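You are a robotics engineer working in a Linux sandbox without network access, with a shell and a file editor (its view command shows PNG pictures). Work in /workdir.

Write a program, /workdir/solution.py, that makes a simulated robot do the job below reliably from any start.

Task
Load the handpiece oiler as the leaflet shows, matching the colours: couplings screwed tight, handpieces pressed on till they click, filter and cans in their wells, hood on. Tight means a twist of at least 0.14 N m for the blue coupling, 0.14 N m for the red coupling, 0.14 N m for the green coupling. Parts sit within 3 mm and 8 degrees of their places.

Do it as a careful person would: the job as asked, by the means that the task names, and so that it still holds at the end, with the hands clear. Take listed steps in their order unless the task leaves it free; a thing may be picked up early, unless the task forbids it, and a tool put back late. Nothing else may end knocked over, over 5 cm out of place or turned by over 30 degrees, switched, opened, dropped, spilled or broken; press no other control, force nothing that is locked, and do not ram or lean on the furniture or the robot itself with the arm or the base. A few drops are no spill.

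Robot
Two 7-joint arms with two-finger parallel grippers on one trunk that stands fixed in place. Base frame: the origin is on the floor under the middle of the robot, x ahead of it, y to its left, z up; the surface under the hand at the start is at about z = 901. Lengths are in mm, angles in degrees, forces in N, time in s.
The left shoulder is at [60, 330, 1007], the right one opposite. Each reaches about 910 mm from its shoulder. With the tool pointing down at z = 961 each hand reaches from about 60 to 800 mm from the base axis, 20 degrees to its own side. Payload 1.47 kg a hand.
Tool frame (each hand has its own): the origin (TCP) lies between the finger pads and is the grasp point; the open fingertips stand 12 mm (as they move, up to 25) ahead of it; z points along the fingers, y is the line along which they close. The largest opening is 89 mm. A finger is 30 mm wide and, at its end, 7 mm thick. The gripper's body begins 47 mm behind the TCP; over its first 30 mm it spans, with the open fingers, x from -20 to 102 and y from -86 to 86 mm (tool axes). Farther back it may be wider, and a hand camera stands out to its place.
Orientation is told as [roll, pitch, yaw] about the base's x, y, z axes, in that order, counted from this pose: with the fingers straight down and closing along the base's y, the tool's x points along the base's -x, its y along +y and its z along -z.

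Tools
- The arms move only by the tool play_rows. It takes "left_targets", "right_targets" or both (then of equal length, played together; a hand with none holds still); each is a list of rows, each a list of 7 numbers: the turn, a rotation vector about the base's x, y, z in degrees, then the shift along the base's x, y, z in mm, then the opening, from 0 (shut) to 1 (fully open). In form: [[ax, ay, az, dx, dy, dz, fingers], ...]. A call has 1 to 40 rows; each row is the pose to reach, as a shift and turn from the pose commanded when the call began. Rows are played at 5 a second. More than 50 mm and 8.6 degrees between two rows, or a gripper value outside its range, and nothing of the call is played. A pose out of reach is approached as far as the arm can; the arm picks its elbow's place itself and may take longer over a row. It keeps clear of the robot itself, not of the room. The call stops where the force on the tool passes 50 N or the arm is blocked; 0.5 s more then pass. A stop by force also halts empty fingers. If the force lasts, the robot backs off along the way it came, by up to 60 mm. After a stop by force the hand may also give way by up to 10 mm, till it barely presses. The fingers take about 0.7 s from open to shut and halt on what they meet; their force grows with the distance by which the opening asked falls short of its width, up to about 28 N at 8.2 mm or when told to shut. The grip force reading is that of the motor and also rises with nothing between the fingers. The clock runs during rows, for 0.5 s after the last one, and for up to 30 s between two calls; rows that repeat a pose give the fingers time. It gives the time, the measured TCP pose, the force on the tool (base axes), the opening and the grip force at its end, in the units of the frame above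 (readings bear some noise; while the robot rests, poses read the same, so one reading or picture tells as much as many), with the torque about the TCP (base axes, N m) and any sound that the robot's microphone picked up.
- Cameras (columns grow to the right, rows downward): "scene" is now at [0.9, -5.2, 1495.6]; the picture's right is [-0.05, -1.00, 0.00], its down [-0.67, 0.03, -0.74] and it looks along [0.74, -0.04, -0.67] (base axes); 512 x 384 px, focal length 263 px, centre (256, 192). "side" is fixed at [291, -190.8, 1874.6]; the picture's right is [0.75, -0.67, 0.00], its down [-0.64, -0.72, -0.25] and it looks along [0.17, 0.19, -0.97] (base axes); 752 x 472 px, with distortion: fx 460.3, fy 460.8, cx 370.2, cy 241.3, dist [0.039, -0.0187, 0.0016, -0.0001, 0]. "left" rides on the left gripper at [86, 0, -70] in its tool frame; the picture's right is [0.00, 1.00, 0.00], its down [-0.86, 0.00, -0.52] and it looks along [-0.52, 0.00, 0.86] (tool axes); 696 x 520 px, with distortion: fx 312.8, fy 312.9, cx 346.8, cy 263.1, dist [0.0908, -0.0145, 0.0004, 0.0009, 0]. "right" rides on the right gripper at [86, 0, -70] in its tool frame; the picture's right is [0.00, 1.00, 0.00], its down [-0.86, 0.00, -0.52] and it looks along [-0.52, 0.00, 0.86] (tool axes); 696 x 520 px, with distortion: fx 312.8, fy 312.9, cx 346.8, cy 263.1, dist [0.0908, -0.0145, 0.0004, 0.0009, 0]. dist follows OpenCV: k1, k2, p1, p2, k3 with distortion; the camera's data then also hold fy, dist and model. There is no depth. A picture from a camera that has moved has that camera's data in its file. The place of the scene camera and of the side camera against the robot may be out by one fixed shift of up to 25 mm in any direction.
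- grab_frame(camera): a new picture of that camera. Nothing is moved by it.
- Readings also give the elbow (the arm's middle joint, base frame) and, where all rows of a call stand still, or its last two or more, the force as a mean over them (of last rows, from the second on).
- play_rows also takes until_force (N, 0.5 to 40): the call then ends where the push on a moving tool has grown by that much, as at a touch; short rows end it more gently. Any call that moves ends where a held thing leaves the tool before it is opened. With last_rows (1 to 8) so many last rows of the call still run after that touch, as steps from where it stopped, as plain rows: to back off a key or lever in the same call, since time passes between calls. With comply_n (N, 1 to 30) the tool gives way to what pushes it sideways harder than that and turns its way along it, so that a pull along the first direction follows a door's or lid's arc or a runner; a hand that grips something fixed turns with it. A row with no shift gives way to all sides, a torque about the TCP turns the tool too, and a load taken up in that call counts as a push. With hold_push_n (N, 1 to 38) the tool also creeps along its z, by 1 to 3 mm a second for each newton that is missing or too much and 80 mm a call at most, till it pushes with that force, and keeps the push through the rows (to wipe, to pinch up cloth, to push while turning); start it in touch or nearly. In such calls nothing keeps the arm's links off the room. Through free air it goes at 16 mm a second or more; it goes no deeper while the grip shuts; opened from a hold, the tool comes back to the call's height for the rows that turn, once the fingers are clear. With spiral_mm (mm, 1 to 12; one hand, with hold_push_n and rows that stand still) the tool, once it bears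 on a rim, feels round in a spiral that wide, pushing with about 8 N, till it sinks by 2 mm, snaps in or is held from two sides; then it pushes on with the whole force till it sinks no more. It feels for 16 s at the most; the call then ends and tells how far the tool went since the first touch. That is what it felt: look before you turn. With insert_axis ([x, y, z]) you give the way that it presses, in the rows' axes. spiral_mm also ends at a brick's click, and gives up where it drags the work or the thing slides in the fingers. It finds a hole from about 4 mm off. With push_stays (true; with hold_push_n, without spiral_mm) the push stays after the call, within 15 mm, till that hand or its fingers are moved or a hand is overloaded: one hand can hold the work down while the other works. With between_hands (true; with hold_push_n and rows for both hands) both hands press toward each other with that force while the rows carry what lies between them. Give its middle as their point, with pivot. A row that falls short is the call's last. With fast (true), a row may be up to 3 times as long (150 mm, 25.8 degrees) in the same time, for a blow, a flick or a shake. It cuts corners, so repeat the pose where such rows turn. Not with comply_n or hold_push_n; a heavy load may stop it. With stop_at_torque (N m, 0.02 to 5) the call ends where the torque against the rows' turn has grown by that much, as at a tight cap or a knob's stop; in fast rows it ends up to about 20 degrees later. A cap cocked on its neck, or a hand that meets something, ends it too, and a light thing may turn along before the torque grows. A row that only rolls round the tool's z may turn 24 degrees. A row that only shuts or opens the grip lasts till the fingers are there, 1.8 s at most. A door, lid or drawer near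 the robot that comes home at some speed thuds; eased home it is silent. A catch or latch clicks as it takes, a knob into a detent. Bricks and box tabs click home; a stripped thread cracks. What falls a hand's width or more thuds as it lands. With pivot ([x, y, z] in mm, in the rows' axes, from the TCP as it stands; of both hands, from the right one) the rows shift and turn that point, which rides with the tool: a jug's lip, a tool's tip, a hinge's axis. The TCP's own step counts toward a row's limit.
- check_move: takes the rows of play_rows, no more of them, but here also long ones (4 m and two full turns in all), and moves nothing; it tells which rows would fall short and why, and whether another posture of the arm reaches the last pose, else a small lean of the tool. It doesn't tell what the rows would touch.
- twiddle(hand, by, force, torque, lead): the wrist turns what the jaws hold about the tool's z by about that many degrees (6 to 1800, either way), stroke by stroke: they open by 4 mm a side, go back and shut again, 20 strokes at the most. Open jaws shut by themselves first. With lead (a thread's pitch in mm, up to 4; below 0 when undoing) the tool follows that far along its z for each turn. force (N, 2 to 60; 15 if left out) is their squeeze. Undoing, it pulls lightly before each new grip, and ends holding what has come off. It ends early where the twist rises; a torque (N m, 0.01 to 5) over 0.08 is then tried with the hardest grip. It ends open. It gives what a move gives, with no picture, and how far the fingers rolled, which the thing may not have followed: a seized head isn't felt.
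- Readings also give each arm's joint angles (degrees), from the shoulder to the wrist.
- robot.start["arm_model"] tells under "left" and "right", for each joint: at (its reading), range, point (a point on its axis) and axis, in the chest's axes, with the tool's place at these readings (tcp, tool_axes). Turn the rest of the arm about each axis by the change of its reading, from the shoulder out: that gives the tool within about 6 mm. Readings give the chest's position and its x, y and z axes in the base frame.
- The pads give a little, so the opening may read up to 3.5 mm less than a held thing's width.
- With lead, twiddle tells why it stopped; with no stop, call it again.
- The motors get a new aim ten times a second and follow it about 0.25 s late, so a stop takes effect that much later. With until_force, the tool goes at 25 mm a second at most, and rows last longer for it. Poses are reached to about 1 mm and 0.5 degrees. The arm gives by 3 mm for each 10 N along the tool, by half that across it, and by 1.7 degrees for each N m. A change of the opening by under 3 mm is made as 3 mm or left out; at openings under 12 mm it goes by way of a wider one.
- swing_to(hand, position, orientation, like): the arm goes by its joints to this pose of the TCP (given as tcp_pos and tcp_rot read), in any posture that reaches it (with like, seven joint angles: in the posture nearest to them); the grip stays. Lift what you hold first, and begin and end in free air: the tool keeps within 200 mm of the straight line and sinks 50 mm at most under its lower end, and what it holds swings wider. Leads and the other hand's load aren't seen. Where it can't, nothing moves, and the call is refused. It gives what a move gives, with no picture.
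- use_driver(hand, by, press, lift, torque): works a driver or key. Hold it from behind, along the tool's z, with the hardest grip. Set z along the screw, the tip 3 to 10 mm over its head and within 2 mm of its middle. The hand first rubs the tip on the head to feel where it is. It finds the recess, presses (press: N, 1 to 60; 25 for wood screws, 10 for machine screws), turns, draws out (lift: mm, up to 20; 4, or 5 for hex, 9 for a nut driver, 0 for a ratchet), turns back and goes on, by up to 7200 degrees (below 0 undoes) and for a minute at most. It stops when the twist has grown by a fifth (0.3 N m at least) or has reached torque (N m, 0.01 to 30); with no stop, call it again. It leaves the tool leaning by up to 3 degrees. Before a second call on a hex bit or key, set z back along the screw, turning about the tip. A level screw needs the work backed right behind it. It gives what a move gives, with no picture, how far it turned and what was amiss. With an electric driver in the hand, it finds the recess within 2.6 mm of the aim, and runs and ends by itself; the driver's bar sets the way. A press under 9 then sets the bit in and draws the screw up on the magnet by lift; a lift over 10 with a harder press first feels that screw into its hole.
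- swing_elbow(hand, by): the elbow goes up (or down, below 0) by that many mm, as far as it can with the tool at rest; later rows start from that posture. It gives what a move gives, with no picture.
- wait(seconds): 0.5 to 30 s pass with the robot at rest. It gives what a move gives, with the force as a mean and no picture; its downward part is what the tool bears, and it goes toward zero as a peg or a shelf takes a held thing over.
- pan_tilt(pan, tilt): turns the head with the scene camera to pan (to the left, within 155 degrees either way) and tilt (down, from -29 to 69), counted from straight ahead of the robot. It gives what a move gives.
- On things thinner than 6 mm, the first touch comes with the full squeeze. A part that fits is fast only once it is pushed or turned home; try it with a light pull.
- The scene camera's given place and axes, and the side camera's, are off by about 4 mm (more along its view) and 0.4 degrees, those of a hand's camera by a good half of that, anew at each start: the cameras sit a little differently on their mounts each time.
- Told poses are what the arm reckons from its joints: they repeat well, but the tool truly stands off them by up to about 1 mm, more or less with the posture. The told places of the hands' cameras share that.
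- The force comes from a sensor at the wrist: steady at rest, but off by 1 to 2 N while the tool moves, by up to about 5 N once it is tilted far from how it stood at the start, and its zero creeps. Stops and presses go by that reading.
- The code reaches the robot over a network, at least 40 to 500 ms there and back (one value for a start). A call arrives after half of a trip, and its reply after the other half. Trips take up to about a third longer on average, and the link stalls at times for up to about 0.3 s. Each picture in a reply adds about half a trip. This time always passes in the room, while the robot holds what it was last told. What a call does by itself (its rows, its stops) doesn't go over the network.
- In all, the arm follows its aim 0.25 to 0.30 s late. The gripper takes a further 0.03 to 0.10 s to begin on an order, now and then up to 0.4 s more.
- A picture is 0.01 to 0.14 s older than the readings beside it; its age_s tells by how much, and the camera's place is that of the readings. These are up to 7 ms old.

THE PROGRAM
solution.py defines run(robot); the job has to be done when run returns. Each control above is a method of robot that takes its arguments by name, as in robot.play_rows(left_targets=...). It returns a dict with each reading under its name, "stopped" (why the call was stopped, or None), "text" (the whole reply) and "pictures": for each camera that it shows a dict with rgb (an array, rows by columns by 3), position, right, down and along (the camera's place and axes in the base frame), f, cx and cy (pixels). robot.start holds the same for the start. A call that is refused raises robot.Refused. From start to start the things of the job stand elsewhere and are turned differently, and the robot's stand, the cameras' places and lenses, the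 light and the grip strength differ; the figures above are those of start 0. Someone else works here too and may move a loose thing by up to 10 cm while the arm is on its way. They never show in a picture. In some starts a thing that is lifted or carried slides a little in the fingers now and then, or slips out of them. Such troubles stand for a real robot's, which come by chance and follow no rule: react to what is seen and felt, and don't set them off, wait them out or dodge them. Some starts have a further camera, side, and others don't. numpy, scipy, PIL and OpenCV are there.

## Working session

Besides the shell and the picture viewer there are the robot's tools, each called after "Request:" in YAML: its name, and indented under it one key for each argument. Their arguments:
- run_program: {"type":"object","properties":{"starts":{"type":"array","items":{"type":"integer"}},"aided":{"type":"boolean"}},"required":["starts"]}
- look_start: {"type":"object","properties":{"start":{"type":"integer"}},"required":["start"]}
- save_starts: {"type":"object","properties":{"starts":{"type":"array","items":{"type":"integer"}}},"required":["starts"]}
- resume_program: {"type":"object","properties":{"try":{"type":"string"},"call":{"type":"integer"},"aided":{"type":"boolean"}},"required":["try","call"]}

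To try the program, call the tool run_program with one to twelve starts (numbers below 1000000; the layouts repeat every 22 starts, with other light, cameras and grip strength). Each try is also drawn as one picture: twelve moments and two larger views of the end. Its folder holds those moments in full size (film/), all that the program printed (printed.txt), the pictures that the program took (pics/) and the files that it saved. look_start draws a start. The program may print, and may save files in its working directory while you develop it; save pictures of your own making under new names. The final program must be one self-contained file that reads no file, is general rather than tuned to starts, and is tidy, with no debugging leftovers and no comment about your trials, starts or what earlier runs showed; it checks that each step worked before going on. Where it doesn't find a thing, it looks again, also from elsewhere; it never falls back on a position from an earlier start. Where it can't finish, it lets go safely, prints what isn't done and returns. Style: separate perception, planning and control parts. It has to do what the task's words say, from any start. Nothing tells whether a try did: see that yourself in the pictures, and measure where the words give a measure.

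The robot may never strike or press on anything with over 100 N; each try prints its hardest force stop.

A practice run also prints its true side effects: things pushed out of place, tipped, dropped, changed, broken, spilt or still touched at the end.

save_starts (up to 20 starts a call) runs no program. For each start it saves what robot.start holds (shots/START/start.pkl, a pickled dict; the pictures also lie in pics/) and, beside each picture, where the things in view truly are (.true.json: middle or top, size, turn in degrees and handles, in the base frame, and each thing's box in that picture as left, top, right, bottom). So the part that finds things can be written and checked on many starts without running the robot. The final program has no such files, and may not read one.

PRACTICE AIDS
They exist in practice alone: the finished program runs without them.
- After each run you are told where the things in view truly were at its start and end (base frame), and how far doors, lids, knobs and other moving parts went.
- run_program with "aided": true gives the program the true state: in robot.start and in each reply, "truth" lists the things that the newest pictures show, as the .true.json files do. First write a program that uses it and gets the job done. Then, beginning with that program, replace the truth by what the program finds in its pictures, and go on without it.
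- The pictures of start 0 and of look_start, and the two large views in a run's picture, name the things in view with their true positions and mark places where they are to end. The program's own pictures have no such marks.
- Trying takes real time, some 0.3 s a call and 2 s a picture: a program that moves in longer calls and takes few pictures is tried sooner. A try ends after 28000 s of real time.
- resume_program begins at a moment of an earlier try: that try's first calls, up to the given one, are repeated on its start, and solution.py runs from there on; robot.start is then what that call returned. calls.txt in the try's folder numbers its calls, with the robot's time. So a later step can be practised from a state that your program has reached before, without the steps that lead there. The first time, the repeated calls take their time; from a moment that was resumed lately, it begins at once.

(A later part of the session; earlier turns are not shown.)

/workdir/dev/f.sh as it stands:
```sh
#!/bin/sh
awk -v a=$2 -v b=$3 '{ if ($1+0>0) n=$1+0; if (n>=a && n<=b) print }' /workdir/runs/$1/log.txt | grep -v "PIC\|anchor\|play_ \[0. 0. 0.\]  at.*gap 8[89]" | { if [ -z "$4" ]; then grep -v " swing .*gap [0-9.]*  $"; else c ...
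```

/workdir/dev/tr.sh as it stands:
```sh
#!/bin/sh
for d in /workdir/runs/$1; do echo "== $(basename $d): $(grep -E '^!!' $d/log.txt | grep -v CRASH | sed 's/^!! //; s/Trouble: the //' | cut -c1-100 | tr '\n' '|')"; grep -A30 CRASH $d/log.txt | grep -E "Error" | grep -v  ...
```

Request:
run_program:
  starts: [67,68,70,71,72,73,74,76,78,82,83,87]
  aided: true

```text
start 67: the program ran to its end; ended at 1595 s after 777 calls; force stops 0; side effects: none; picture: runs/018_start67/film.png
truly, at the start (base frame, mm): oil can middle [519.0, 198.0, 956.0], turned -118.0 degrees; cleaner can middle [471.0, -38.0, 956.0], turned 134.0 degrees; mist filter middle [431.0, 96.0, 921.0], turned 134.0 degrees; splash hood middle [673.0, 196.0, 972.0], turned -88.0 degrees; blue coupling middle [402.0, -287.0, 907.0], turned -113.0 degrees; blue-ringed handpiece middle [640.0, -165.0, 951.0], turned -113.0 degrees; red coupling middle [728.0, -275.0, 914.0], turned 77.0 degrees; red-ringed handpiece middle [643.0, -226.0, 951.0], turned -88.0 degrees; green coupling middle [495.0, -173.0, 914.0], turned 43.0 degrees; green-ringed handpiece middle [645.0, -287.0, 951.0], turned -63.0 degrees; handpiece oiler middle [597.0, -20.0, 931.0], turned -88.0 degrees; handpiece board middle [591.0, -21.0, 908.0], turned -88.0 degrees
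truly, at the end (base frame, mm): oil can middle [643.0, 41.0, 992.0], turned -130.0 degrees; cleaner can middle [648.0, -78.0, 992.0], turned 122.0 degrees; mist filter middle [645.0, -19.0, 964.0], turned 137.0 degrees; splash hood middle [561.0, -22.0, 1008.0], turned -87.0 degrees; blue coupling middle [559.0, 32.0, 961.0], turned 159.0 degrees; blue-ringed handpiece middle [562.0, 33.0, 1005.0], turned -87.0 degrees; red coupling middle [561.0, -22.0, 961.0], turned -9.0 degrees; red-ringed handpiece middle [564.0, -22.0, 1005.0], turned -87.0 degrees; green coupling middle [563.0, -76.0, 961.0], turned -88.0 degrees; green-ringed handpiece middle [567.0, -76.0, 1005.0], turned -85.0 degrees; rumpled scrub top middle [562.0, 460.0, 938.0], its own corners (two of the hem, then the upper outer ends) [[575.0, 367.0, 898.0], [543.0, 470.0, 896.0], [695.0, 386.0, 906.0], [506.0, 389.0, 895.0]], the middle of its top edge [590.0, 572.0, 899.0], 12% lying open; folded scrub top middle [638.0, -499.0, 923.0]; folded scrub top middle [632.0, -493.0, 904.0]

start 68: the program ran to its end; ended at 1997 s after 875 calls; force stops 0; side effects: none; picture: runs/018_start68/film.png
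truly, at the start (base frame, mm): oil can middle [589.0, 228.0, 956.0], turned -87.0 degrees; cleaner can middle [605.0, 310.0, 956.0], turned 166.0 degrees; mist filter middle [749.0, 343.0, 919.0], turned 116.0 degrees; splash hood middle [678.0, 289.0, 971.0], turned -87.0 degrees; blue coupling middle [494.0, 44.0, 912.0], turned 73.0 degrees; blue-ringed handpiece middle [652.0, -75.0, 950.0], turned -112.0 degrees; red coupling middle [717.0, -211.0, 912.0], turned 50.0 degrees; red-ringed handpiece middle [656.0, -137.0, 950.0], turned -87.0 degrees; green coupling middle [765.0, -188.0, 904.0], turned -73.0 degrees; green-ringed handpiece middle [659.0, -199.0, 950.0], turned -62.0 degrees; handpiece oiler middle [610.0, 70.0, 929.0], turned -87.0 degrees; handpiece board middle [605.0, 70.0, 906.0], turned -87.0 degrees
truly, at the end (base frame, mm): oil can middle [657.0, 135.0, 992.0], turned -83.0 degrees; cleaner can middle [664.0, 11.0, 992.0], turned 155.0 degrees; mist filter middle [660.0, 73.0, 963.0], turned 73.0 degrees; splash hood middle [573.0, 68.0, 1008.0], turned -87.0 degrees; blue coupling middle [570.0, 124.0, 960.0], turned -176.0 degrees; blue-ringed handpiece middle [573.0, 124.0, 1005.0], turned -88.0 degrees; red coupling middle [573.0, 68.0, 960.0], turned 179.0 degrees; red-ringed handpiece middle [576.0, 68.0, 1005.0], turned -87.0 degrees; green coupling middle [576.0, 12.0, 960.0], turned -125.0 degrees; green-ringed handpiece middle [580.0, 13.0, 1005.0], turned -85.0 degrees; rumpled scrub top middle [571.0, 551.0, 935.0], its own corners (two of the hem, then the upper outer ends) [[584.0, 457.0, 895.0], [551.0, 560.0, 893.0], [704.0, 478.0, 904.0], [515.0, 479.0, 893.0]], the middle of its top edge [597.0, 663.0, 896.0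], 12% lying open

start 70: the program ran to its end; ended at 1392 s after 700 calls; force stops 0; side effects: none; picture: runs/018_start70/film.png
truly, at the start (base frame, mm): oil can middle [601.0, 78.0, 961.0], turned 50.0 degrees; cleaner can middle [657.0, 155.0, 961.0], turned -2.0 degrees; mist filter middle [580.0, 184.0, 932.0], turned 25.0 degrees; splash hood middle [748.0, 122.0, 978.0], turned -92.0 degrees; blue coupling middle [556.0, -335.0, 918.0], turned -110.0 degrees; blue-ringed handpiece middle [689.0, -230.0, 956.0], turned -117.0 degrees; red coupling middle [574.0, -238.0, 918.0], turned -108.0 degrees; red-ringed handpiece middle [686.0, -290.0, 956.0], turned -92.0 degrees; green coupling middle [474.0, -180.0, 910.0], turned -18.0 degrees; green-ringed handpiece middle [684.0, -351.0, 956.0], turned -67.0 degrees; handpiece oiler middle [660.0, -84.0, 935.0], turned -92.0 degrees; handpiece board middle [654.0, -84.0, 911.0], turned -92.0 degrees
truly, at the end (base frame, mm): oil can middle [713.0, -24.0, 998.0], turned 48.0 degrees; cleaner can middle [708.0, -148.0, 998.0], turned -33.0 degrees; mist filter middle [710.0, -86.0, 969.0], turned 8.0 degrees; splash hood middle [623.0, -82.0, 1014.0], turned -92.0 degrees; blue coupling middle [625.0, -26.0, 966.0], turned -22.0 degrees; blue-ringed handpiece middle [629.0, -26.0, 1011.0], turned -91.0 degrees; red coupling middle [623.0, -83.0, 966.0], turned -50.0 degrees; red-ringed handpiece middle [626.0, -83.0, 1011.0], turned -90.0 degrees; green coupling middle [621.0, -139.0, 966.0], turned 55.0 degrees; green-ringed handpiece middle [624.0, -139.0, 1011.0], turned -92.0 degrees

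start 71: the program ran to its end; ended at 1415 s after 717 calls; force stops 0; side effects: none; picture: runs/018_start71/film.png
truly, at the start (base frame, mm): oil can middle [594.0, 173.0, 977.0], turned -92.0 degrees; cleaner can middle [372.0, 146.0, 931.0], turned -86.0 degrees; mist filter middle [544.0, 303.0, 946.0], turned -89.0 degrees; splash hood middle [675.0, 230.0, 994.0], turned 82.0 degrees; blue coupling middle [438.0, -195.0, 923.0], turned -24.0 degrees; blue-ringed handpiece middle [635.0, -123.0, 970.0], turned -117.0 degrees; red coupling middle [506.0, -178.0, 930.0], turned 143.0 degrees; red-ringed handpiece middle [633.0, -183.0, 970.0], turned -92.0 degrees; green coupling middle [485.0, 36.0, 930.0], turned -160.0 degrees; green-ringed handpiece middle [631.0, -242.0, 970.0], turned -67.0 degrees; handpiece oiler middle [603.0, 20.0, 949.0], turned -92.0 degrees
truly, at the end (base frame, mm): oil can middle [658.0, 84.0, 1016.0], turned -168.0 degrees; cleaner can middle [655.0, -48.0, 1016.0], turned -84.0 degrees; mist filter middle [656.0, 18.0, 985.0], turned -121.0 degrees; splash hood middle [563.0, 20.0, 1033.0], turned 89.0 degrees; blue coupling middle [565.0, 81.0, 982.0], turned 156.0 degrees; blue-ringed handpiece middle [569.0, 81.0, 1030.0], turned -89.0 degrees; red coupling middle [563.0, 21.0, 982.0], turned 106.0 degrees; red-ringed handpiece middle [567.0, 21.0, 1030.0], turned -94.0 degrees; green coupling middle [562.0, -39.0, 982.0], turned 152.0 degrees; green-ringed handpiece middle [565.0, -39.0, 1030.0], turned -87.0 degrees; rumpled scrub top middle [603.0, 502.0, 953.0], its own corners (two of the hem, then the upper outer ends) [[609.0, 408.0, 913.0], [585.0, 513.0, 911.0], [730.0, 418.0, 921.0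], [542.0, 435.0, 910.0]], the middle of its top edge [639.0, 612.0, 914.0], 12% lying open; folded scrub top middle [610.0, -460.0, 937.0]; folded scrub top middle [604.0, -454.0, 918.0]

start 72: the program ran to its end; ended at 1774 s after 783 calls; force stops 0; side effects: none; picture: runs/018_start72/film.png
truly, at the start (base frame, mm): oil can middle [589.0, 173.0, 975.0], turned 101.0 degrees; cleaner can middle [472.0, 53.0, 975.0], turned -160.0 degrees; mist filter middle [625.0, 276.0, 944.0], turned -109.0 degrees; splash hood middle [707.0, 206.0, 992.0], turned -97.0 degrees; blue coupling middle [462.0, -276.0, 929.0], turned -73.0 degrees; blue-ringed handpiece middle [618.0, -149.0, 969.0], turned -122.0 degrees; red coupling middle [649.0, -287.0, 929.0], turned -23.0 degrees; red-ringed handpiece middle [612.0, -211.0, 969.0], turned -97.0 degrees; green coupling middle [526.0, 169.0, 929.0], turned -138.0 degrees; green-ringed handpiece middle [604.0, -272.0, 969.0], turned -72.0 degrees; rumpled scrub top middle [641.0, 482.0, 952.0], its own corners (two of the hem, then the upper outer ends) [[639.0, 388.0, 912.0], [624.0, 495.0, 910.0], [760.0, 388.0, 920.0], [574.0, 420.0, 909.0]], the middle of its top edge [686.0, 588.0, 913.0], 12% lying open; handpiece oiler middle [599.0, 2.0, 948.0], turned -97.0 degrees; handpiece board middle [594.0, 3.0, 922.0], turned -97.0 degrees
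truly, at the end (base frame, mm): oil can middle [660.0, 61.0, 1014.0], turned 94.0 degrees; cleaner can middle [644.0, -70.0, 1014.0], turned 180.0 degrees; mist filter middle [652.0, -5.0, 983.0], turned -130.0 degrees; splash hood middle [560.0, 6.0, 1031.0], turned -97.0 degrees; blue coupling middle [567.0, 65.0, 980.0], turned -98.0 degrees; blue-ringed handpiece middle [571.0, 65.0, 1028.0], turned -95.0 degrees; red coupling middle [560.0, 6.0, 980.0], turned 115.0 degrees; red-ringed handpiece middle [564.0, 6.0, 1028.0], turned -96.0 degrees; green coupling middle [554.0, -53.0, 980.0], turned 98.0 degrees; green-ringed handpiece middle [557.0, -53.0, 1028.0], turned -97.0 degrees; folded scrub top middle [565.0, -477.0, 937.0]; folded scrub top middle [560.0, -471.0, 918.0]; rumpled scrub top middle [641.0, 482.0, 952.0], its own corners (two of the hem, then the upper outer ends) [[639.0, 388.0, 912.0], [624.0, 495.0, 910.0], [760.0, 388.0, 920.0], [574.0, 420.0, 909.0]], the middle of its top edge [686.0, 588.0, 913.0], 12% lying open

start 73: the program ran to its end; ended at 1557 s after 722 calls; force stops 0; side effects: none; picture: runs/018_start73/film.png
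truly, at the start (base frame, mm): oil can middle [649.0, 108.0, 964.0], turned 14.0 degrees; cleaner can middle [487.0, 209.0, 956.0], turned 141.0 degrees; mist filter middle [468.0, -125.0, 914.0], turned -93.0 degrees; splash hood middle [730.0, 140.0, 980.0], turned -92.0 degrees; blue coupling middle [513.0, -344.0, 920.0], turned 156.0 degrees; blue-ringed handpiece middle [673.0, -213.0, 958.0], turned -117.0 degrees; red coupling middle [479.0, -59.0, 912.0], turned 65.0 degrees; red-ringed handpiece middle [671.0, -274.0, 958.0], turned -92.0 degrees; green coupling middle [525.0, -3.0, 920.0], turned 27.0 degrees; green-ringed handpiece middle [669.0, -334.0, 958.0], turned -67.0 degrees; handpiece oiler middle [643.0, -67.0, 938.0], turned -92.0 degrees; handpiece board middle [637.0, -67.0, 913.0], turned -92.0 degrees
truly, at the end (base frame, mm): oil can middle [696.0, -6.0, 1002.0], turned -3.0 degrees; cleaner can middle [692.0, -132.0, 1002.0], turned 110.0 degrees; mist filter middle [694.0, -69.0, 972.0], turned -133.0 degrees; splash hood middle [606.0, -66.0, 1018.0], turned -92.0 degrees; blue coupling middle [607.0, -9.0, 969.0], turned -42.0 degrees; blue-ringed handpiece middle [610.0, -9.0, 1015.0], turned -90.0 degrees; red coupling middle [605.0, -66.0, 969.0], turned 12.0 degrees; red-ringed handpiece middle [609.0, -66.0, 1015.0], turned -91.0 degrees; green coupling middle [603.0, -123.0, 969.0], turned 52.0 degrees; green-ringed handpiece middle [607.0, -123.0, 1015.0], turned -90.0 degrees; rumpled scrub top middle [645.0, 414.0, 943.0], its own corners (two of the hem, then the upper outer ends) [[650.0, 320.0, 903.0], [626.0, 426.0, 901.0], [771.0, 330.0, 911.0], [583.0, 347.0, 900.0]], the middle of its top edge [680.0, 524.0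, 904.0], 12% lying open; folded scrub top middle [648.0, -548.0, 927.0]; folded scrub top middle [642.0, -542.0, 908.0]

start 74: the program ran to its end; ended at 1447 s after 716 calls; force stops 0; side effects: none; picture: runs/018_start74/film.png
truly, at the start (base frame, mm): oil can middle [650.0, 244.0, 956.0], turned 31.0 degrees; cleaner can middle [637.0, 360.0, 956.0], turned 101.0 degrees; mist filter middle [475.0, 282.0, 907.0], turned 85.0 degrees; splash hood middle [742.0, 261.0, 972.0], turned -95.0 degrees; blue coupling middle [499.0, 84.0, 913.0], turned 47.0 degrees; blue-ringed handpiece middle [660.0, -99.0, 950.0], turned -120.0 degrees; red coupling middle [488.0, -207.0, 913.0], turned -26.0 degrees; red-ringed handpiece middle [655.0, -162.0, 950.0], turned -95.0 degrees; green coupling middle [551.0, -194.0, 913.0], turned 25.0 degrees; green-ringed handpiece middle [649.0, -224.0, 950.0], turned -70.0 degrees
truly, at the end (base frame, mm): oil can middle [693.0, 109.0, 993.0], turned 26.0 degrees; cleaner can middle [682.0, -14.0, 993.0], turned 67.0 degrees; mist filter middle [687.0, 47.0, 964.0], turned 106.0 degrees; splash hood middle [601.0, 56.0, 1009.0], turned -95.0 degrees; blue coupling middle [606.0, 111.0, 961.0], turned -137.0 degrees; blue-ringed handpiece middle [609.0, 111.0, 1006.0], turned -96.0 degrees; red coupling middle [601.0, 56.0, 961.0], turned -153.0 degrees; red-ringed handpiece middle [604.0, 56.0, 1006.0], turned -95.0 degrees; green coupling middle [596.0, 0.0, 961.0], turned -174.0 degrees; green-ringed handpiece middle [599.0, 0.0, 1006.0], turned -94.0 degrees; folded scrub top middle [614.0, -427.0, 921.0]; folded scrub top middle [608.0, -421.0, 902.0]

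start 76: the program ran to its end; ended at 2205 s after 980 calls; force stops 0; side effects: none; picture: runs/018_start76/film.png
truly, at the start (base frame, mm): oil can middle [585.0, 210.0, 963.0], turned 4.0 degrees; cleaner can middle [437.0, 204.0, 956.0], turned -4.0 degrees; mist filter middle [400.0, 310.0, 913.0], turned -79.0 degrees; splash hood middle [661.0, 293.0, 980.0], turned -81.0 degrees; blue coupling middle [762.0, -133.0, 919.0], turned 95.0 degrees; blue-ringed handpiece middle [670.0, -57.0, 957.0], turned -106.0 degrees; red coupling middle [628.0, -163.0, 919.0], turned -143.0 degrees; red-ringed handpiece middle [680.0, -116.0, 957.0], turned -81.0 degrees; green coupling middle [438.0, 109.0, 911.0], turned -151.0 degrees; green-ringed handpiece middle [688.0, -174.0, 957.0], turned -56.0 degrees; folded scrub top middle [709.0, -393.0, 926.0]; handpiece oiler middle [614.0, 78.0, 937.0], turned -81.0 degrees; folded scrub top middle [702.0, -388.0, 907.0]; handpiece board middle [609.0, 77.0, 912.0], turned -81.0 degrees
truly, at the end (base frame, mm): oil can middle [655.0, 148.0, 1001.0], turned 13.0 degrees; cleaner can middle [675.0, 22.0, 1001.0], turned -9.0 degrees; mist filter middle [665.0, 85.0, 971.0], turned -10.0 degrees; splash hood middle [577.0, 71.0, 1017.0], turned -81.0 degrees; blue coupling middle [568.0, 128.0, 968.0], turned 111.0 degrees; blue-ringed handpiece middle [571.0, 129.0, 1014.0], turned -82.0 degrees; red coupling middle [577.0, 72.0, 968.0], turned 94.0 degrees; red-ringed handpiece middle [580.0, 72.0, 1014.0], turned -81.0 degrees; green coupling middle [585.0, 15.0, 968.0], turned -25.0 degrees; green-ringed handpiece middle [589.0, 16.0, 1014.0], turned -78.0 degrees; rumpled scrub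 top middle [527.0, 552.0, 942.0], its own corners (two of the hem, then the upper outer ends) [[549.0, 460.0, 902.0], [506.0, 559.0, 900.0], [666.0, 492.0, 910.0], [478.0, 474.0, 899.0]], the middle of its top edge [541.0, 666.0, 903.0], 12% lying open

start 78: the program ran to its end; ended at 1479 s after 703 calls; force stops 0; side effects: none; picture: runs/018_start78/film.png
truly, at the start (base frame, mm): oil can middle [640.0, 116.0, 956.0], turned -95.0 degrees; cleaner can middle [484.0, 337.0, 913.0], turned -175.0 degrees; mist filter middle [683.0, 254.0, 927.0], turned 2.0 degrees; splash hood middle [739.0, 163.0, 972.0], turned -95.0 degrees; blue coupling middle [503.0, -247.0, 913.0], turned 110.0 degrees; blue-ringed handpiece middle [662.0, -186.0, 950.0], turned -120.0 degrees; red coupling middle [510.0, -82.0, 912.0], turned -17.0 degrees; red-ringed handpiece middle [657.0, -246.0, 950.0], turned -95.0 degrees; green coupling middle [610.0, -293.0, 913.0], turned 100.0 degrees; green-ringed handpiece middle [651.0, -307.0, 950.0], turned -70.0 degrees; rumpled scrub top middle [666.0, 444.0, 933.0], its own corners (two of the hem, then the upper outer ends) [[668.0, 347.0, 896.0], [650.0, 455.0, 894.0], [791.0, 351.0, 904.0], [603.0, 378.0, 894.0]], the middle of its top edge [713.0, 550.0, 897.0], 12% lying open
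truly, at the end (base frame, mm): oil can middle [695.0, 18.0, 992.0], turned -100.0 degrees; cleaner can middle [684.0, -105.0, 992.0], turned 108.0 degrees; mist filter middle [688.0, -44.0, 964.0], turned 43.0 degrees; splash hood middle [603.0, -36.0, 1008.0], turned -95.0 degrees; blue coupling middle [608.0, 19.0, 960.0], turned 87.0 degrees; blue-ringed handpiece middle [611.0, 19.0, 1005.0], turned -92.0 degrees; red coupling middle [603.0, -36.0, 960.0], turned 67.0 degrees; red-ringed handpiece middle [606.0, -36.0, 1005.0], turned -93.0 degrees; green coupling middle [598.0, -92.0, 960.0], turned 132.0 degrees; green-ringed handpiece middle [601.0, -92.0, 1005.0], turned -92.0 degrees; folded scrub top middle [618.0, -519.0, 921.0]; folded scrub top middle [612.0, -513.0, 902.0]

start 82: the program ran to its end; ended at 1634 s after 746 calls; force stops 0; side effects: none; picture: runs/018_start82/film.png
truly, at the start (base frame, mm): oil can middle [532.0, 160.0, 975.0], turned -162.0 degrees; cleaner can middle [357.0, 225.0, 930.0], turned 91.0 degrees; mist filter middle [481.0, -101.0, 944.0], turned -109.0 degrees; splash hood middle [670.0, 227.0, 992.0], turned -87.0 degrees; blue coupling middle [585.0, -232.0, 928.0], turned 162.0 degrees; blue-ringed handpiece middle [642.0, -135.0, 968.0], turned -112.0 degrees; red coupling middle [504.0, -166.0, 928.0], turned -49.0 degrees; red-ringed handpiece middle [645.0, -196.0, 968.0], turned -87.0 degrees; green coupling middle [467.0, -281.0, 921.0], turned 130.0 degrees; green-ringed handpiece middle [648.0, -257.0, 968.0], turned -62.0 degrees; handpiece oiler middle [598.0, 10.0, 947.0], turned -87.0 degrees
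truly, at the end (base frame, mm): oil can middle [648.0, 79.0, 1014.0], turned 179.0 degrees; cleaner can middle [655.0, -54.0, 1014.0], turned 145.0 degrees; mist filter middle [652.0, 13.0, 983.0], turned -118.0 degrees; splash hood middle [559.0, 8.0, 1031.0], turned -87.0 degrees; blue coupling middle [555.0, 67.0, 980.0], turned 163.0 degrees; blue-ringed handpiece middle [559.0, 68.0, 1028.0], turned -86.0 degrees; red coupling middle [559.0, 8.0, 980.0], turned 162.0 degrees; red-ringed handpiece middle [562.0, 8.0, 1028.0], turned -91.0 degrees; green coupling middle [562.0, -52.0, 980.0], turned 105.0 degrees; green-ringed handpiece middle [565.0, -52.0, 1028.0], turned -86.0 degrees; rumpled scrub top middle [559.0, 490.0, 951.0], its own corners (two of the hem, then the upper outer ends) [[572.0, 397.0, 911.0], [539.0, 500.0, 909.0], [692.0, 417.0, 919.0], [503.0, 418.0, 908.0]], the middle of its top edge [585.0, 602.0, 912.0], 12% lying open; folded scrub top middle [644.0, -468.0, 936.0]; folded scrub top middle [638.0, -463.0, 917.0]

start 83: the program ran to its end; ended at 1424 s after 700 calls; force stops 0; side effects: none; picture: runs/018_start83/film.png
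truly, at the start (base frame, mm): oil can middle [594.0, 162.0, 966.0], turned -93.0 degrees; cleaner can middle [444.0, 132.0, 959.0], turned 169.0 degrees; mist filter middle [469.0, 5.0, 936.0], turned -2.0 degrees; splash hood middle [693.0, 212.0, 983.0], turned -93.0 degrees; blue coupling middle [532.0, -263.0, 921.0], turned 169.0 degrees; blue-ringed handpiece middle [626.0, -138.0, 960.0], turned -118.0 degrees; red coupling middle [472.0, -69.0, 921.0], turned -168.0 degrees; red-ringed handpiece middle [623.0, -198.0, 960.0], turned -93.0 degrees; green coupling middle [420.0, -221.0, 914.0], turned 179.0 degrees; green-ringed handpiece middle [619.0, -258.0, 960.0], turned -68.0 degrees; handpiece oiler middle [599.0, 8.0, 939.0], turned -93.0 degrees; handpiece board middle [593.0, 8.0, 914.0], turned -93.0 degrees
truly, at the end (base frame, mm): oil can middle [655.0, 68.0, 1004.0], turned -111.0 degrees; cleaner can middle [647.0, -59.0, 1004.0], turned 150.0 degrees; mist filter middle [651.0, 5.0, 974.0], turned 10.0 degrees; splash hood middle [561.0, 10.0, 1021.0], turned -93.0 degrees; blue coupling middle [564.0, 68.0, 971.0], turned -112.0 degrees; blue-ringed handpiece middle [568.0, 68.0, 1018.0], turned -91.0 degrees; red coupling middle [561.0, 10.0, 971.0], turned -119.0 degrees; red-ringed handpiece middle [564.0, 10.0, 1018.0], turned -93.0 degrees; green coupling middle [558.0, -48.0, 971.0], turned -97.0 degrees; green-ringed handpiece middle [561.0, -48.0, 1018.0], turned -90.0 degrees; folded scrub top middle [592.0, -472.0, 929.0]; rumpled scrub top middle [613.0, 490.0, 944.0], its own corners (two of the hem, then the upper outer ends) [[616.0, 395.0, 904.0], [595.0, 501.0, 902.0], [737.0, 402.0, 912.0], [550.0, 424.0, 902.0]],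 the middle of its top edge [652.0, 598.0, 905.0], 12% lying open; folded scrub top middle [586.0, -466.0, 910.0]

start 87: the program ran to its end; ended at 1569 s after 747 calls; force stops 0; side effects: none; picture: runs/018_start87/film.png
truly, at the start (base frame, mm): oil can middle [603.0, 228.0, 958.0], turned -26.0 degrees; cleaner can middle [543.0, 341.0, 958.0], turned 172.0 degrees; mist filter middle [439.0, 163.0, 907.0], turned -86.0 degrees; splash hood middle [699.0, 284.0, 974.0], turned -83.0 degrees; blue coupling middle [485.0, -56.0, 905.0], turned 152.0 degrees; blue-ringed handpiece middle [694.0, -76.0, 952.0], turned -108.0 degrees; red coupling middle [568.0, -204.0, 913.0], turned 49.0 degrees; red-ringed handpiece middle [702.0, -137.0, 952.0], turned -83.0 degrees; green coupling middle [443.0, 56.0, 905.0], turned -99.0 degrees; green-ringed handpiece middle [709.0, -197.0, 952.0], turned -58.0 degrees; rumpled scrub top middle [571.0, 541.0, 936.0], its own corners (two of the hem, then the upper outer ends) [[591.0, 449.0, 896.0], [551.0, 549.0, 894.0], [709.0, 476.0, 904.0], [520.0, 465.0, 894.0]], the middle of its top edge [590.0, 654.0, 897.0], 12% lying open; folded scrub top middle [719.0, -410.0, 921.0]; folded scrub top middle [712.0, -405.0, 902.0]
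truly, at the end (base frame, mm): oil can middle [685.0, 134.0, 996.0], turned -34.0 degrees; cleaner can middle [701.0, 7.0, 996.0], turned 147.0 degrees; mist filter middle [693.0, 70.0, 966.0], turned -95.0 degrees; splash hood middle [604.0, 59.0, 1012.0], turned -83.0 degrees; blue coupling middle [597.0, 117.0, 963.0], turned -108.0 degrees; blue-ringed handpiece middle [601.0, 117.0, 1009.0], turned -82.0 degrees; red coupling middle [604.0, 59.0, 963.0], turned -71.0 degrees; red-ringed handpiece middle [607.0, 60.0, 1009.0], turned -81.0 degrees; green coupling middle [611.0, 2.0, 963.0], turned -28.0 degrees; green-ringed handpiece middle [614.0, 2.0, 1009.0], turned -85.0 degrees; rumpled scrub top middle [571.0, 541.0, 936.0], its own corners (two of the hem, then the upper outer ends) [[591.0, 449.0, 896.0], [551.0, 549.0, 894.0], [709.0, 476.0, 904.0], [520.0, 465.0, 894.0]], the middle of its top edge [590.0, 654.0, 897.0], 12% lying open
```

```bash
cd /workdir; sh dev/tr.sh '018_*'; ls runs/018_start67; cat runs/018_start67/printed.txt | head; grep -c "torque asked" runs/018_*/log.txt | cut -d/ -f2- | tr '\n' ' '; grep -c "snap" runs/018_*/log.txt | cut -d: -f2 | tr '\n' ' '; grep -h "heard" runs/018_*/log.txt | sed -E "s/.*'heard': ('[^']*').*/\1/" | sort | uniq -c
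```

```text
== 018_start67: 127 red coupling isn't where it was.|777 The oiler is loaded.|777 calls 777 sim 1595 s real 2277 s cpu 219 done 10|
== 018_start68: 669 fingers shut to 0 mm, not to the 29 mm of the mist filter.|875 The oiler is loaded.|875 calls 875 sim 1997 s real 2674 s cpu 236 done 10|
== 018_start70: 700 The oiler is loaded.|700 calls 700 sim 1392 s real 2015 s cpu 158 done 10|
== 018_start71: 717 The oiler is loaded.|717 calls 717 sim 1415 s real 2086 s cpu 169 done 10|
== 018_start72: 47 fingers shut to 0 mm, not to the 26 mm of the blue coupling.|783 The oiler is loaded.|783 calls 783 sim 1774 s real 2485 s cpu 208 done 10|
== 018_start73: 537 mist filter isn't where it was.|722 The oiler is loaded.|722 calls 722 sim 1556 s real 2155 s cpu 175 done 10|
== 018_start74: 716 The oiler is loaded.|716 calls 716 sim 1447 s real 2070 s cpu 174 done 10|
== 018_start76: 49 blue coupling slipped out of the fingers.|323 green coupling isn't where it was.|904 splash hood slipped out of the fingers.|980 The oiler is loaded.|980 calls 980 sim 2205 s real 2859 s cpu 268 done 10|
== 018_start78: 703 The oiler is loaded.|703 calls 703 sim 1479 s real 2162 s cpu 176 done 10|
== 018_start82: 746 The oiler is loaded.|746 calls 746 sim 1634 s real 2288 s cpu 182 done 10|
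== 018_start83: 700 The oiler is loaded.|700 calls 700 sim 1424 s real 2041 s cpu 165 done 10|
== 018_start87: 44 blue coupling isn't where it was.|747 The oiler is loaded.|747 calls 747 sim 1569 s real 2237 s cpu 183 done 10|
calls.txt
film
film.png
log.txt
pics
printed.txt
rec.pkl
solution.py
018_start67/log.txt:3 018_start68/log.txt:3 018_start70/log.txt:3 018_start71/log.txt:3 018_start72/log.txt:3 018_start73/log.txt:3 018_start74/log.txt:3 018_start76/log.txt:3 018_start78/log.txt:3 018_start82/log.txt:3 018_start83/log.txt:3 018_start87/log.txt:3 3 3 3 3 3 3 3 3 3 3 3 3      36 'snap'
```

View /workdir/runs/018_start76/film.png

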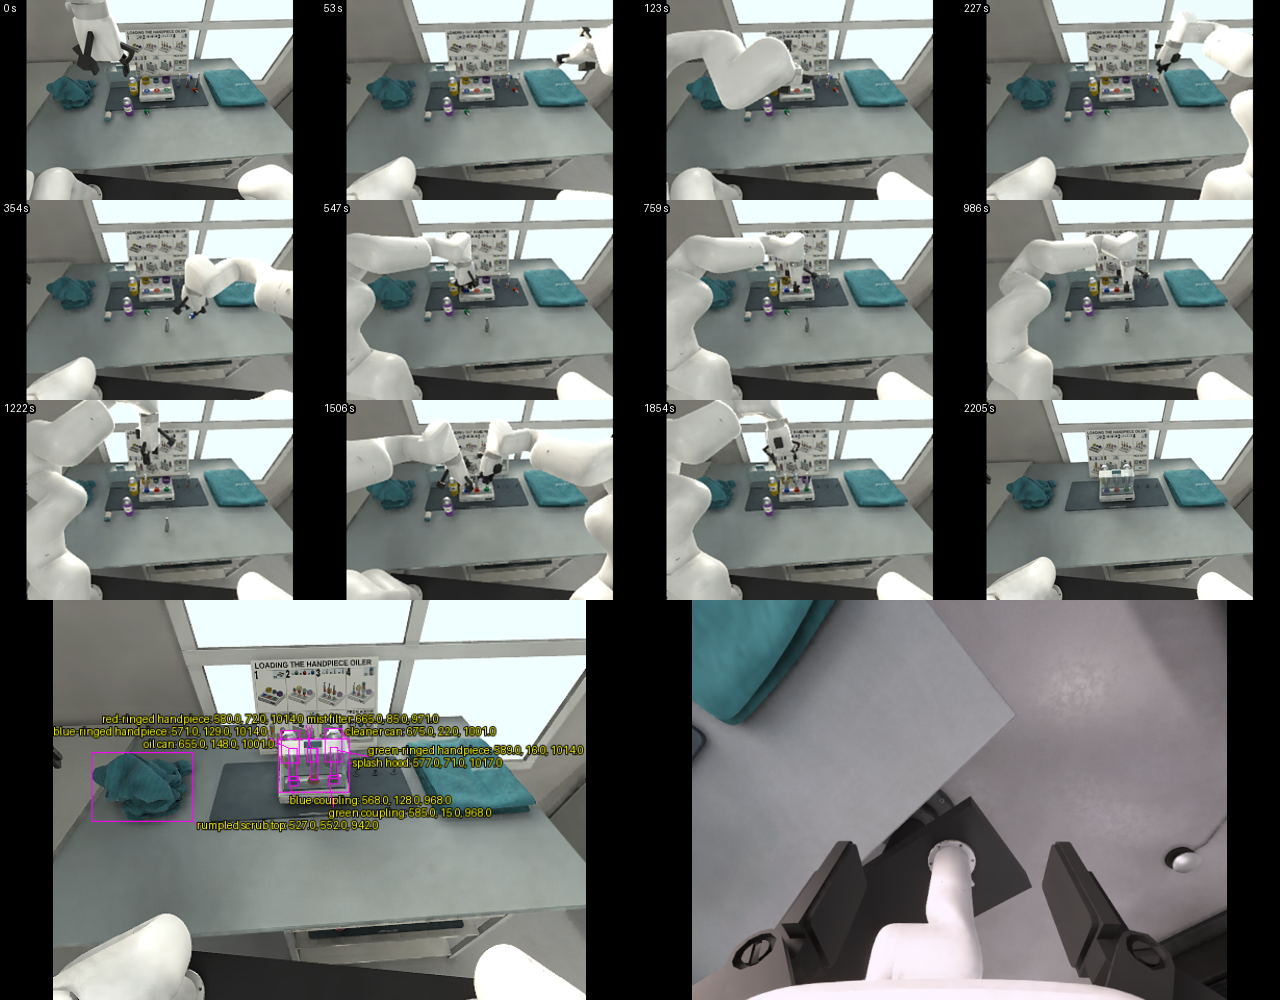

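```bash
cd /workdir && sh dev/f.sh 018_start68 658 669 | cut -c1-190; grep -A400 "^!! 669" runs/018_start68/log.txt | grep "find mist\|next_move" | head -8 | cut -c1-170; echo; sh dev/f.sh 018_start72 38 47 | cut -c1-190;  grep -A200 "^!! 47" runs/018_start72/log.txt | grep "find blue c" | head -2 | cut -c1-170; echo; sh dev/f.sh 018_start76 40 49 | cut -c1-190; sh dev/f.sh 018_start76 895 904 all | cut -c1-190; grep -A200 "^!! 904" runs/018_start76/log.txt | grep "find splash" | head -3 | cut -c1-170
```

```text
 find mist filter foot [748.3 343.9 890. ] tilt 0.0 az 0 yaw -0.0 | TRUE(661) err [-0.7 0.9 -2.1] tilt 0 yaw -154
 next_move mist filter: l lean 9 cam 0 open 45 -> l lean 9 cam -26 open 45 seat True merit 2.2
662 1547 l play_ [0. 0. 0.] at [685.3 297.3 1068.5] F [-0.1 -0.2 0.4] gap 44.8 
 shift_of [0.5 0.2 0. ] foot [748.8 344.1 890. ] tilt 0.0 az 0 yaw -0.0 | TRUE(665) err [-0.2 1.1 -2.1] tilt 0 yaw -154
666 1554 l play_ [5.3 0.2 -54.8] uf4 at [744.5 344.0 948.4] F [0.1 0.1 0.4] gap 44.8 
667 1556 l play_ [0. 0. 0.] at [744.6 344.0 948.6] F [0.0 0.1 0.3] gap 0.0 
668 1558 l play_ [0. 0. 0.] at [744.6 344.0 948.6] F [0.0 0.0 0.3] gap 45.6 
669 1559 l play_ [-4.8 0. 54.8] at [740.0 343.7 1004.0] F [0.2 -0.1 0.0] gap 45.6 
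!! 669 Trouble: the fingers shut to 0 mm not to the 29 mm of the mist filter.
    find mist filter None (0.2s)
    find mist filter foot [826.8 327.1 890. ] tilt 0.0 az 0 yaw -0.0 | TRUE(703) err [ 0.8  0.1 -2.1] tilt 0 yaw -140 (1.7s)
    find mist filter foot [825.9 327.4 890. ] tilt 0.0 az 0 yaw -0.0 | TRUE(710) err [-0.1  0.4 -2.1] tilt 0 yaw -140 (0.5s)
    next_move mist filter: l lean 29 cam 134 open 45 -> l lean 29 cam 78 open 45 seat True merit 1.4 (1.8s)
    find mist filter foot [661.2  72.6 934.3] tilt 0.1 az -43 yaw -56.5 seatoff [ 0.4 -0.3  0. ] | TRUE(744) err [ 1.3 -0.5 -1.8] tilt 0 yaw 163 (0.1s)
    next_move cleaner can: l lean 9 cam -14 open 59 -> l lean 9 cam -26 open 59 seat True merit 2.2 (4.1s)
    next_move oil can: l lean 9 cam -15 open 59 -> l lean 9 cam -11 open 59 seat True merit 2.4 (3.7s)
    next_move splash hood: l lean 19 cam 3 open 61 -> l lean 19 cam 3 open 61 seat True merit 2.2 (0.5s)

 find blue coupling foot [456.4 -260.3 927.5] tilt 90.0 az -72 yaw 107.9 | TRUE(39) err [-0.1 -1.4 -1.5] tilt 90 yaw 17
 next_move blue coupling: r lean 0 cam 107 open 42 -> r lean 0 cam -53 open 42 seat False merit 2.5
40 87 r play_ [0. 0. 0.] at [439.6 -186.0 999.5] F [0.4 0.2 0.0] gap 42.8 
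 shift_of [0.7 -0.9 0. ] foot [457.1 -261.2 927.5] tilt 90.0 az -72 yaw 107.9 | TRUE(43) err [0.6 -2.3 -1.5] tilt 90 yaw 17
44 94 r play_ [0.7 -0.9 -62.5] uf4 at [459.2 -269.2 949.0] F [0.3 -0.2 -0.2] gap 42.8 
45 96 r play_ [0. 0. 0.] at [459.1 -269.1 948.7] F [0.4 -0.2 -0.2] gap 0.0 
46 98 r play_ [0. 0. 0.] at [459.1 -269.1 948.7] F [0.3 -0.2 -0.2] gap 42.0 
47 99 r play_ [-0. 0. 62.5] at [459.7 -269.2 1011.2] F [0.4 0.1 -0.5] gap 42.0 
!! 47 Trouble: the fingers shut to 0 mm not to the 26 mm of the blue coupling.
    find blue coupling None (0.1s)
    find blue coupling foot [ 513.7 -201.1  927.5] tilt 90.0 az -150 yaw 29.7 | TRUE(81) err [ 1.1  0.  -1.5] tilt 89 yaw -148 (0.7s)

 find blue coupling foot [766. -147.2 916.6] tilt 90.0 az 101 yaw -79.2 | TRUE(40) err [0.8 2.8 -2.4] tilt 90 yaw -175
 next_move blue coupling: r lean 19 cam 10 open 50 -> r lean 19 cam 41 open 50 seat False merit 1.7
41 88 r play_ [0. 0. 0.] at [697.7 -176.2 1043.9] F [0.3 -0.2 -0.2] gap 50.8 
 shift_of [-1.6 -3.1 0. ] foot [764.5 -150.4 916.6] tilt 90.0 az 101 yaw -79.2 | TRUE(46) err [-0.7 -0.3 -2.4] tilt 90 yaw -175
47 104 r play_ [7.8 -1.3 -54.2] uf4 at [761.0 -133.4 938.1] F [0.5 -0.3 -0.2] gap 50.8 
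48 105 r play_ [0. 0. 0.] at [761.0 -133.4 937.9] F [0.5 -0.3 -0.2] gap 34.8 
49 107 r play_ [0. 0. 45.] at [760.9 -133.0 980.2] F [0.3 -0.1 0.1] gap 0.0 STOP
!! 49 Trouble: the blue coupling slipped out of the fingers.
895 2046 l swing at [717.2 324.4 1131.2] q [3 32 0 49 -8 86 33] gap 88.8 
 find splash hood foot [660.8 293.6 903.9] tilt 0.0 az 0 yaw 12.0 | TRUE(897) err [-0.2 0.6 -2.6] tilt 0 yaw 9
 next_move splash hood: l lean 19 cam 11 open 62 -> l lean 19 cam 9 open 62 seat True merit 2.1
898 2050 l play_ [0. 0. 0.] at [717.1 324.6 1131.1] F [1.5 0.4 -0.4] gap 62.9 
899 2052 l swing at [651.9 291.3 1116.9] q [2 8 4 90 -7 64 20] gap 62.9 
 shift_of [-0. 0.2 0. ] foot [660.8 293.7 903.9] tilt 0.0 az 0 yaw 12.0 | TRUE(901) err [-0.2 0.7 -2.6] tilt 0 yaw 9
902 2058 l play_ [9.3 2.2 -54.2] uf4 at [661.6 293.9 1062.6] F [1.6 0.5 -0.1] gap 62.9 
903 2060 l play_ [0. 0. 0.] at [661.2 293.8 1063.5] F [1.5 0.5 0.1] gap 48.1 
904 2061 l play_ [0. 0. 45.] at [660.9 294.1 1094.6] F [1.6 0.6 -0.3] gap 0.0 STOP
!! 904 Trouble: the splash hood slipped out of the fingers.
    find splash hood foot [660.6 293.5 903.9] tilt 0.0 az 0 yaw 9.7 | TRUE(937) err [-0.4  1.5 -2.6] tilt 0 yaw 10 (0.7s)
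    find splash hood foot [660.  293.4 903.9] tilt 0.0 az 0 yaw 10.0 | TRUE(944) err [-1.   1.4 -2.6] tilt 0 yaw 10 (0.1s)
    find splash hood foot [578.1  70.9 941.4] tilt 0.4 az -55 yaw 9.1 seatoff [ 0.4 -1.   0. ] | TRUE(978) err [ 1.4 -0.6 -2.1] tilt 0 yaw 9 (0.1s)
```

```bash
cd /workdir && cat src/a_geom.py src/d_calib.py src/p_kin.py
```

```text
"""Loads the handpiece oiler: couplings, handpieces, filter, cans and hood, in the leaflet's order.

Lengths are in mm, angles in degrees, and poses are in the robot's base frame unless named otherwise.
"""
import itertools
from contextlib import contextmanager, suppress
from dataclasses import dataclass, replace
from functools import cached_property, lru_cache, partial

import cv2
import numpy as np
from scipy import ndimage
from scipy.optimize import least_squares
from scipy.sparse.csgraph import dijkstra
from scipy.spatial.transform import Rotation
from scipy.stats import theilslopes

# ======================================================================================
# Geometry
# ======================================================================================

X, Y, UP = np.eye(3)


def unit(v):
    v = np.asarray(v, float)
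    return v / np.maximum(np.linalg.norm(v, axis=-1, keepdims=True), 1e-12)


def norm(v):
    return float(np.linalg.norm(v))


def level(v):
    """The horizontal part of a vector."""
    return np.array([v[0], v[1], 0.0])


def heading(degrees):
    return np.array([np.cos(np.radians(degrees)), np.sin(np.radians(degrees)), 0.0])


def azimuth(v):
    return float(np.degrees(np.arctan2(v[1], v[0])))


def wrap(degrees, period=360.0):
    return (degrees + period / 2) % period - period / 2


def angle_between(a, b):
    return float(np.degrees(np.arccos(np.clip(unit(a) @ unit(b), -1, 1))))


def turn(rotvec):
    """Rotation matrix of a rotation vector given in degrees."""
    return Rotation.from_rotvec(np.asarray(rotvec, float), degrees=True).as_matrix()


def turn_of(matrix):
    return Rotation.from_matrix(matrix).as_rotvec(degrees=True)


def turn_onto(a, b):
    """The least rotation that takes direction a to direction b."""
    across = np.cross(a, b)
    if norm(across) < 1e-9:
        across = axes_along(a)[:, 0]
    return turn(unit(across) * angle_between(a, b))


def axes_along(z, x=None):
    """Right-handed axes with the given z, and x as near to the hint as it can be."""
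    z = unit(z)
    if x is None or norm(np.cross(z, x)) < 1e-6:
        x = X if abs(z[0]) < 0.8 else Y
    y = unit(np.cross(z, x))
    return np.column_stack([np.cross(y, z), y, z])


class Pose:
    """A rigid frame: origin p and axes as the columns of R."""

    def __init__(self, p=(0, 0, 0), R=np.eye(3)):
        self.p = np.array(p, float)
        self.R = np.array(R, float)

    def __matmul__(self, other):
        return Pose(self.p + self.R @ other.p, self.R @ other.R)

    def inv(self):
        return Pose(-self.R.T @ self.p, self.R.T)

    def at(self, points):
        return np.asarray(points, float) @ self.R.T + self.p

    def local(self, points):
        return (np.asarray(points, float) - self.p) @ self.R

    def shifted(self, by):
        return Pose(self.p + by, self.R)

    def turned(self, rotvec, about=None):
        about = self.p if about is None else about
        R = turn(rotvec)
        return Pose(about + R @ (self.p - about), R @ self.R)

    def towards(self, other, share):
        return Pose(self.p + share * (other.p - self.p), turn(share * turn_of(other.R @ self.R.T)) @ self.R)

    def angle_to(self, other):
        return norm(turn_of(other.R @ self.R.T))

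    @property
    def x(self):
        return self.R[:, 0]

    @property
    def y(self):
        return self.R[:, 1]

    @property
    def z(self):
        return self.R[:, 2]


TOOL_AT_ZERO = np.diag([-1.0, 1.0, -1.0])


def tool_axes(roll_pitch_yaw):
    return Rotation.from_euler("xyz", roll_pitch_yaw, degrees=True).as_matrix() @ TOOL_AT_ZERO


def tool_angles(R):
    return Rotation.from_matrix(R @ TOOL_AT_ZERO).as_euler("xyz", degrees=True)


def tool_down(camera_side, lean=0.0):
    """Tool axes with the camera toward an azimuth; a positive lean swings the fingers toward that side."""
    x = heading(camera_side)
    R = axes_along(-UP, x)
    return turn(R[:, 1] * lean) @ R


NOMINAL_MOUNT = Pose([85.7, 0, -70.2], axes_along([-0.5167, 0, 0.8562], Y))
FINGER_EDGES = (((14.55, 47.3, 10.89), (14.55, 50.8, 10.89), 5), ((14.55, 51.81, 9), (14.55, 51.81, -4), 12),
                ((14.55, 52.72, -9), (14.55, 52.72, -26), 12), ((10, 44.01, 10.61), (-10, 44.01, 10.61), 14),
                ((-14.34, 44.01, 7), (-14.34, 44.01, -22), 16), ((14.52, 44.01, 6), (14.52, 44.01, -22), 8),
                ((-10, 44.01, -26.35), (10, 44.01, -26.35), 8))


def find_mount(views):
    """Where a hand's camera truly sits in the tool frame, from the edges of the open fingers in its pictures.

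    Gives the mount and the median misfit in pixels.
    """
    points = np.vstack([np.linspace(a, b, n) * [1, side, 1] for side in (-1, 1) for a, b, n in FINGER_EDGES])
    along = np.vstack([np.tile(unit(np.subtract(b, a)), (n, 1)) for _ in (-1, 1) for a, b, n in FINGER_EDGES])

    def mount(change):
        return NOMINAL_MOUNT.turned(change[3:]).shifted(change[:3])

    def project(p, change=np.zeros(6)):
        return views[0].pixels(mount(change).local(p))

    pixels = project(points)
    normals = unit(project(points + along) - pixels)[:, ::-1] * [1, -1]
    steps = np.arange(-30, 30.1, 0.5)
    lines = pixels[:, None] + steps[:, None] * normals[:, None]
    strength = np.mean([np.sqrt(edge_strength(view, lines)) for view in views], 0)
    shifts = np.array(list(itertools.product(np.arange(-7.2, 7.3, 0.45), repeat=3)))
    shifts = shifts[np.linalg.norm(shifts, axis=1) < 8.5]
    merits = []
    for some in np.array_split(shifts, 20):
        offsets = ((project(points - some[:, None]) - pixels) * normals).sum(-1)
        index = np.clip(np.round((offsets - steps[0]) * 2).astype(int), 0, len(steps) - 1)
        merits.append(strength[np.arange(len(points)), index].mean(1))
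    change = np.append(shifts[np.concatenate(merits).argmax()], np.zeros(3))
    for _ in range(2):
        near = ((project(points, change) - pixels) * normals).sum(1)
        found, _ = peak_of(steps, strength, strength * np.exp(-0.5 * ((steps - near[:, None]) / 1.5) ** 2))
        fit = least_squares(lambda c: np.append(((project(points, c) - pixels) * normals).sum(1) - found, c[3:] * 6),
                            change, loss="soft_l1", f_scale=0.3)
        change = fit.x
    return mount(change), float(np.median(np.abs(fit.fun)))


# ======================================================================================
# Planning
# ======================================================================================

class Arm:
    """Kinematics of one arm, from the model that the robot tells."""

    REACH_WEIGHT = 250.0

    def __init__(self, model, chest):
        self.zero = np.array(model["at"], float)
        self.low, self.high = np.array(model["range"], float).T
        self.points = chest.at(model["point"])
        self.axes = unit(np.array(model["axis"], float) @ chest.R.T)
        x, _, z = np.array(model["tool_axes"], float) @ chest.R.T
        self.tool = Pose(chest.at(model["tcp"]), axes_along(z, x))
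        self.shoulder = self.points[0]
        self.skew = np.array([np.cross(np.eye(3), a) for a in self.axes])
        self.skew2 = self.skew @ self.skew

    def forward(self, q):
        """For postures (n, 7): the joints' points and axes, and the tool's place and axes."""
        angles = np.radians(np.atleast_2d(q) - self.zero)
        n = len(angles)
        turns = (np.eye(3) + np.sin(angles)[..., None, None] * self.skew
                 + (1 - np.cos(angles))[..., None, None] * self.skew2)
        R, t = np.tile(np.eye(3), (n, 1, 1)), np.zeros((n, 3))
        points, axes = np.empty((n, 7, 3)), np.empty((n, 7, 3))
        for i in range(7):
            points[:, i] = R @ self.points[i] + t
            axes[:, i] = R @ self.axes[i]
            R = R @ turns[:, i]
            t = points[:, i] - R @ self.points[i]
        return points, axes, R @ self.tool.p + t, R @ self.tool.R

    def pose(self, q):
        _, _, p, R = self.forward(q)
        return Pose(p[0], R[0])

    def _linearised(self, q, goal_p, goal_R):
        points, axes, p, R = self.forward(q)
        J = np.concatenate([np.cross(axes, p[:, None] - points) / self.REACH_WEIGHT, axes], 2).transpose(0, 2, 1)
        twist = Rotation.from_matrix(goal_R @ R.transpose(0, 2, 1)).as_rotvec()
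        return J, np.concatenate([(goal_p - p) / self.REACH_WEIGHT, twist], 1)

    def _stepped(self, q, goal_p, goal_R, steps, free=(1,) * 7):
        q = np.array(q, float)
        for _ in range(steps):
            J, error = self._linearised(q, goal_p, goal_R)
            J = J * free
            error *= np.minimum(1, 0.45 / np.maximum(np.linalg.norm(error, axis=1, keepdims=True), 1e-9))
            gram = J @ J.transpose(0, 2, 1) + (1e-3 + 0.1 * (error ** 2).sum(1))[:, None, None] * np.eye(6)
            q += np.degrees((J.transpose(0, 2, 1) @ np.linalg.solve(gram, error[..., None]))[..., 0])
        return q

    def track(self, q, goal_p, goal_R, steps=6):
        """Postures that reach the goals with the least joint travel from q, and how easy each is.

        The ease is below 0 where a goal is missed, and grows with the distance from limits and singular postures.
        """
        q = self._stepped(q, goal_p, goal_R, steps)
        return q, self.ease(q, goal_p, goal_R)

    def ease(self, q, goal_p, goal_R):
        J, error = self._linearised(q, goal_p, goal_R)
        agility = np.sqrt(np.maximum(np.linalg.eigvalsh(J @ J.transpose(0, 2, 1))[:, 0], 0))
        room = np.minimum(q - self.low, self.high - q).min(1)
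        ease = np.minimum((agility - 0.09) / 0.15, (room - 6) / 25)
        return np.where(np.linalg.norm(error, axis=1) < 0.006, np.minimum(ease, 1), -1.0)

    def allows(self, q):
        return ((q > self.low + 3) & (q < self.high - 3)).all(1)

    def raised(self, q, degrees):
        """The posture with the whole arm swung upward at the shoulder."""
        points, axes, tool, _ = self.forward(q)
        return q + degrees * np.sign(np.cross(axes[0, 1], tool[0] - points[0, 1])[2]) * np.eye(7)[1]

    def solve(self, goal_p, goal_R):
        """Elbow-up postures for the goals, and their ease."""
        goal_p, goal_R = np.atleast_2d(goal_p), np.reshape(goal_R, (-1, 3, 3))
        q, ease = self._solved(goal_p, goal_R, [0, 10, 0, 90, 0, 80, 0])
        awkward = np.flatnonzero(((ease < 0) | (np.abs(q[:, 4]) > 90)) & (goal_R[:, 2, 2] > -0.75))
        if len(awkward):
            other, other_ease = self._solved(goal_p[awkward], goal_R[awkward], [0, 10, 0, 125, 0, -35, 0])
            bent, other_bent = (np.abs(a[:, 4]) + np.abs(a[:, 5] - 80) for a in (q[awkward], other))
            better = np.where(ease[awkward] < 0, other_bent < 200, (other_ease >= 0) & (other_bent < bent))
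            q[awkward[better]], ease[awkward[better]] = other[better], other_ease[better]
        return q, ease

    def _solved(self, goal_p, goal_R, seed):
        wrist = goal_p - 247 * goal_R[:, :, 2] - self.shoulder
        q = np.tile(np.array(seed, float), (len(goal_p), 1))
        q[:, 0] = np.sign(self.axes[0, 2]) * np.degrees(np.arctan2(wrist[:, 1], wrist[:, 0]))
        _, axes, _, R = self.forward(q)
        rest = Rotation.from_matrix(goal_R @ R.transpose(0, 2, 1)).as_quat()
        q[:, 6] = wrap(np.degrees(2 * np.arctan2((rest[:, :3] * axes[:, 6]).sum(1), rest[:, 3])))
        q = self._stepped(q, goal_p, goal_R, 12, free=(1, 1, 0, 1, 1, 1, 1))
        q[:, 6] = wrap(q[:, 6])
        return self.track(q, goal_p, goal_R, 3)

    def spine(self, q):
        """Points along the middle of the arm, from the shoulder to the wrist."""
        points, axes, _, _ = self.forward(q)
        shoulder, upper, elbow, wrist = (points[:, i] for i in (1, 2, 3, 5))
        bend = wrist + axes[:, 4] * ((elbow - wrist) * axes[:, 4]).sum(1, keepdims=True)
        return np.stack([shoulder, upper, elbow, bend, wrist], 1)

    def balls(self, q):
        """Middles of balls of ARM_RADIUS that together enclose the arm."""
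        shoulder, upper, elbow, bend, wrist = self.spine(q).transpose(1, 0, 2)
        return np.concatenate([np.linspace(shoulder, upper, 4, axis=1)[:, 1:], elbow[:, None],
                               np.linspace(bend, wrist, 8, axis=1)], 1)
```

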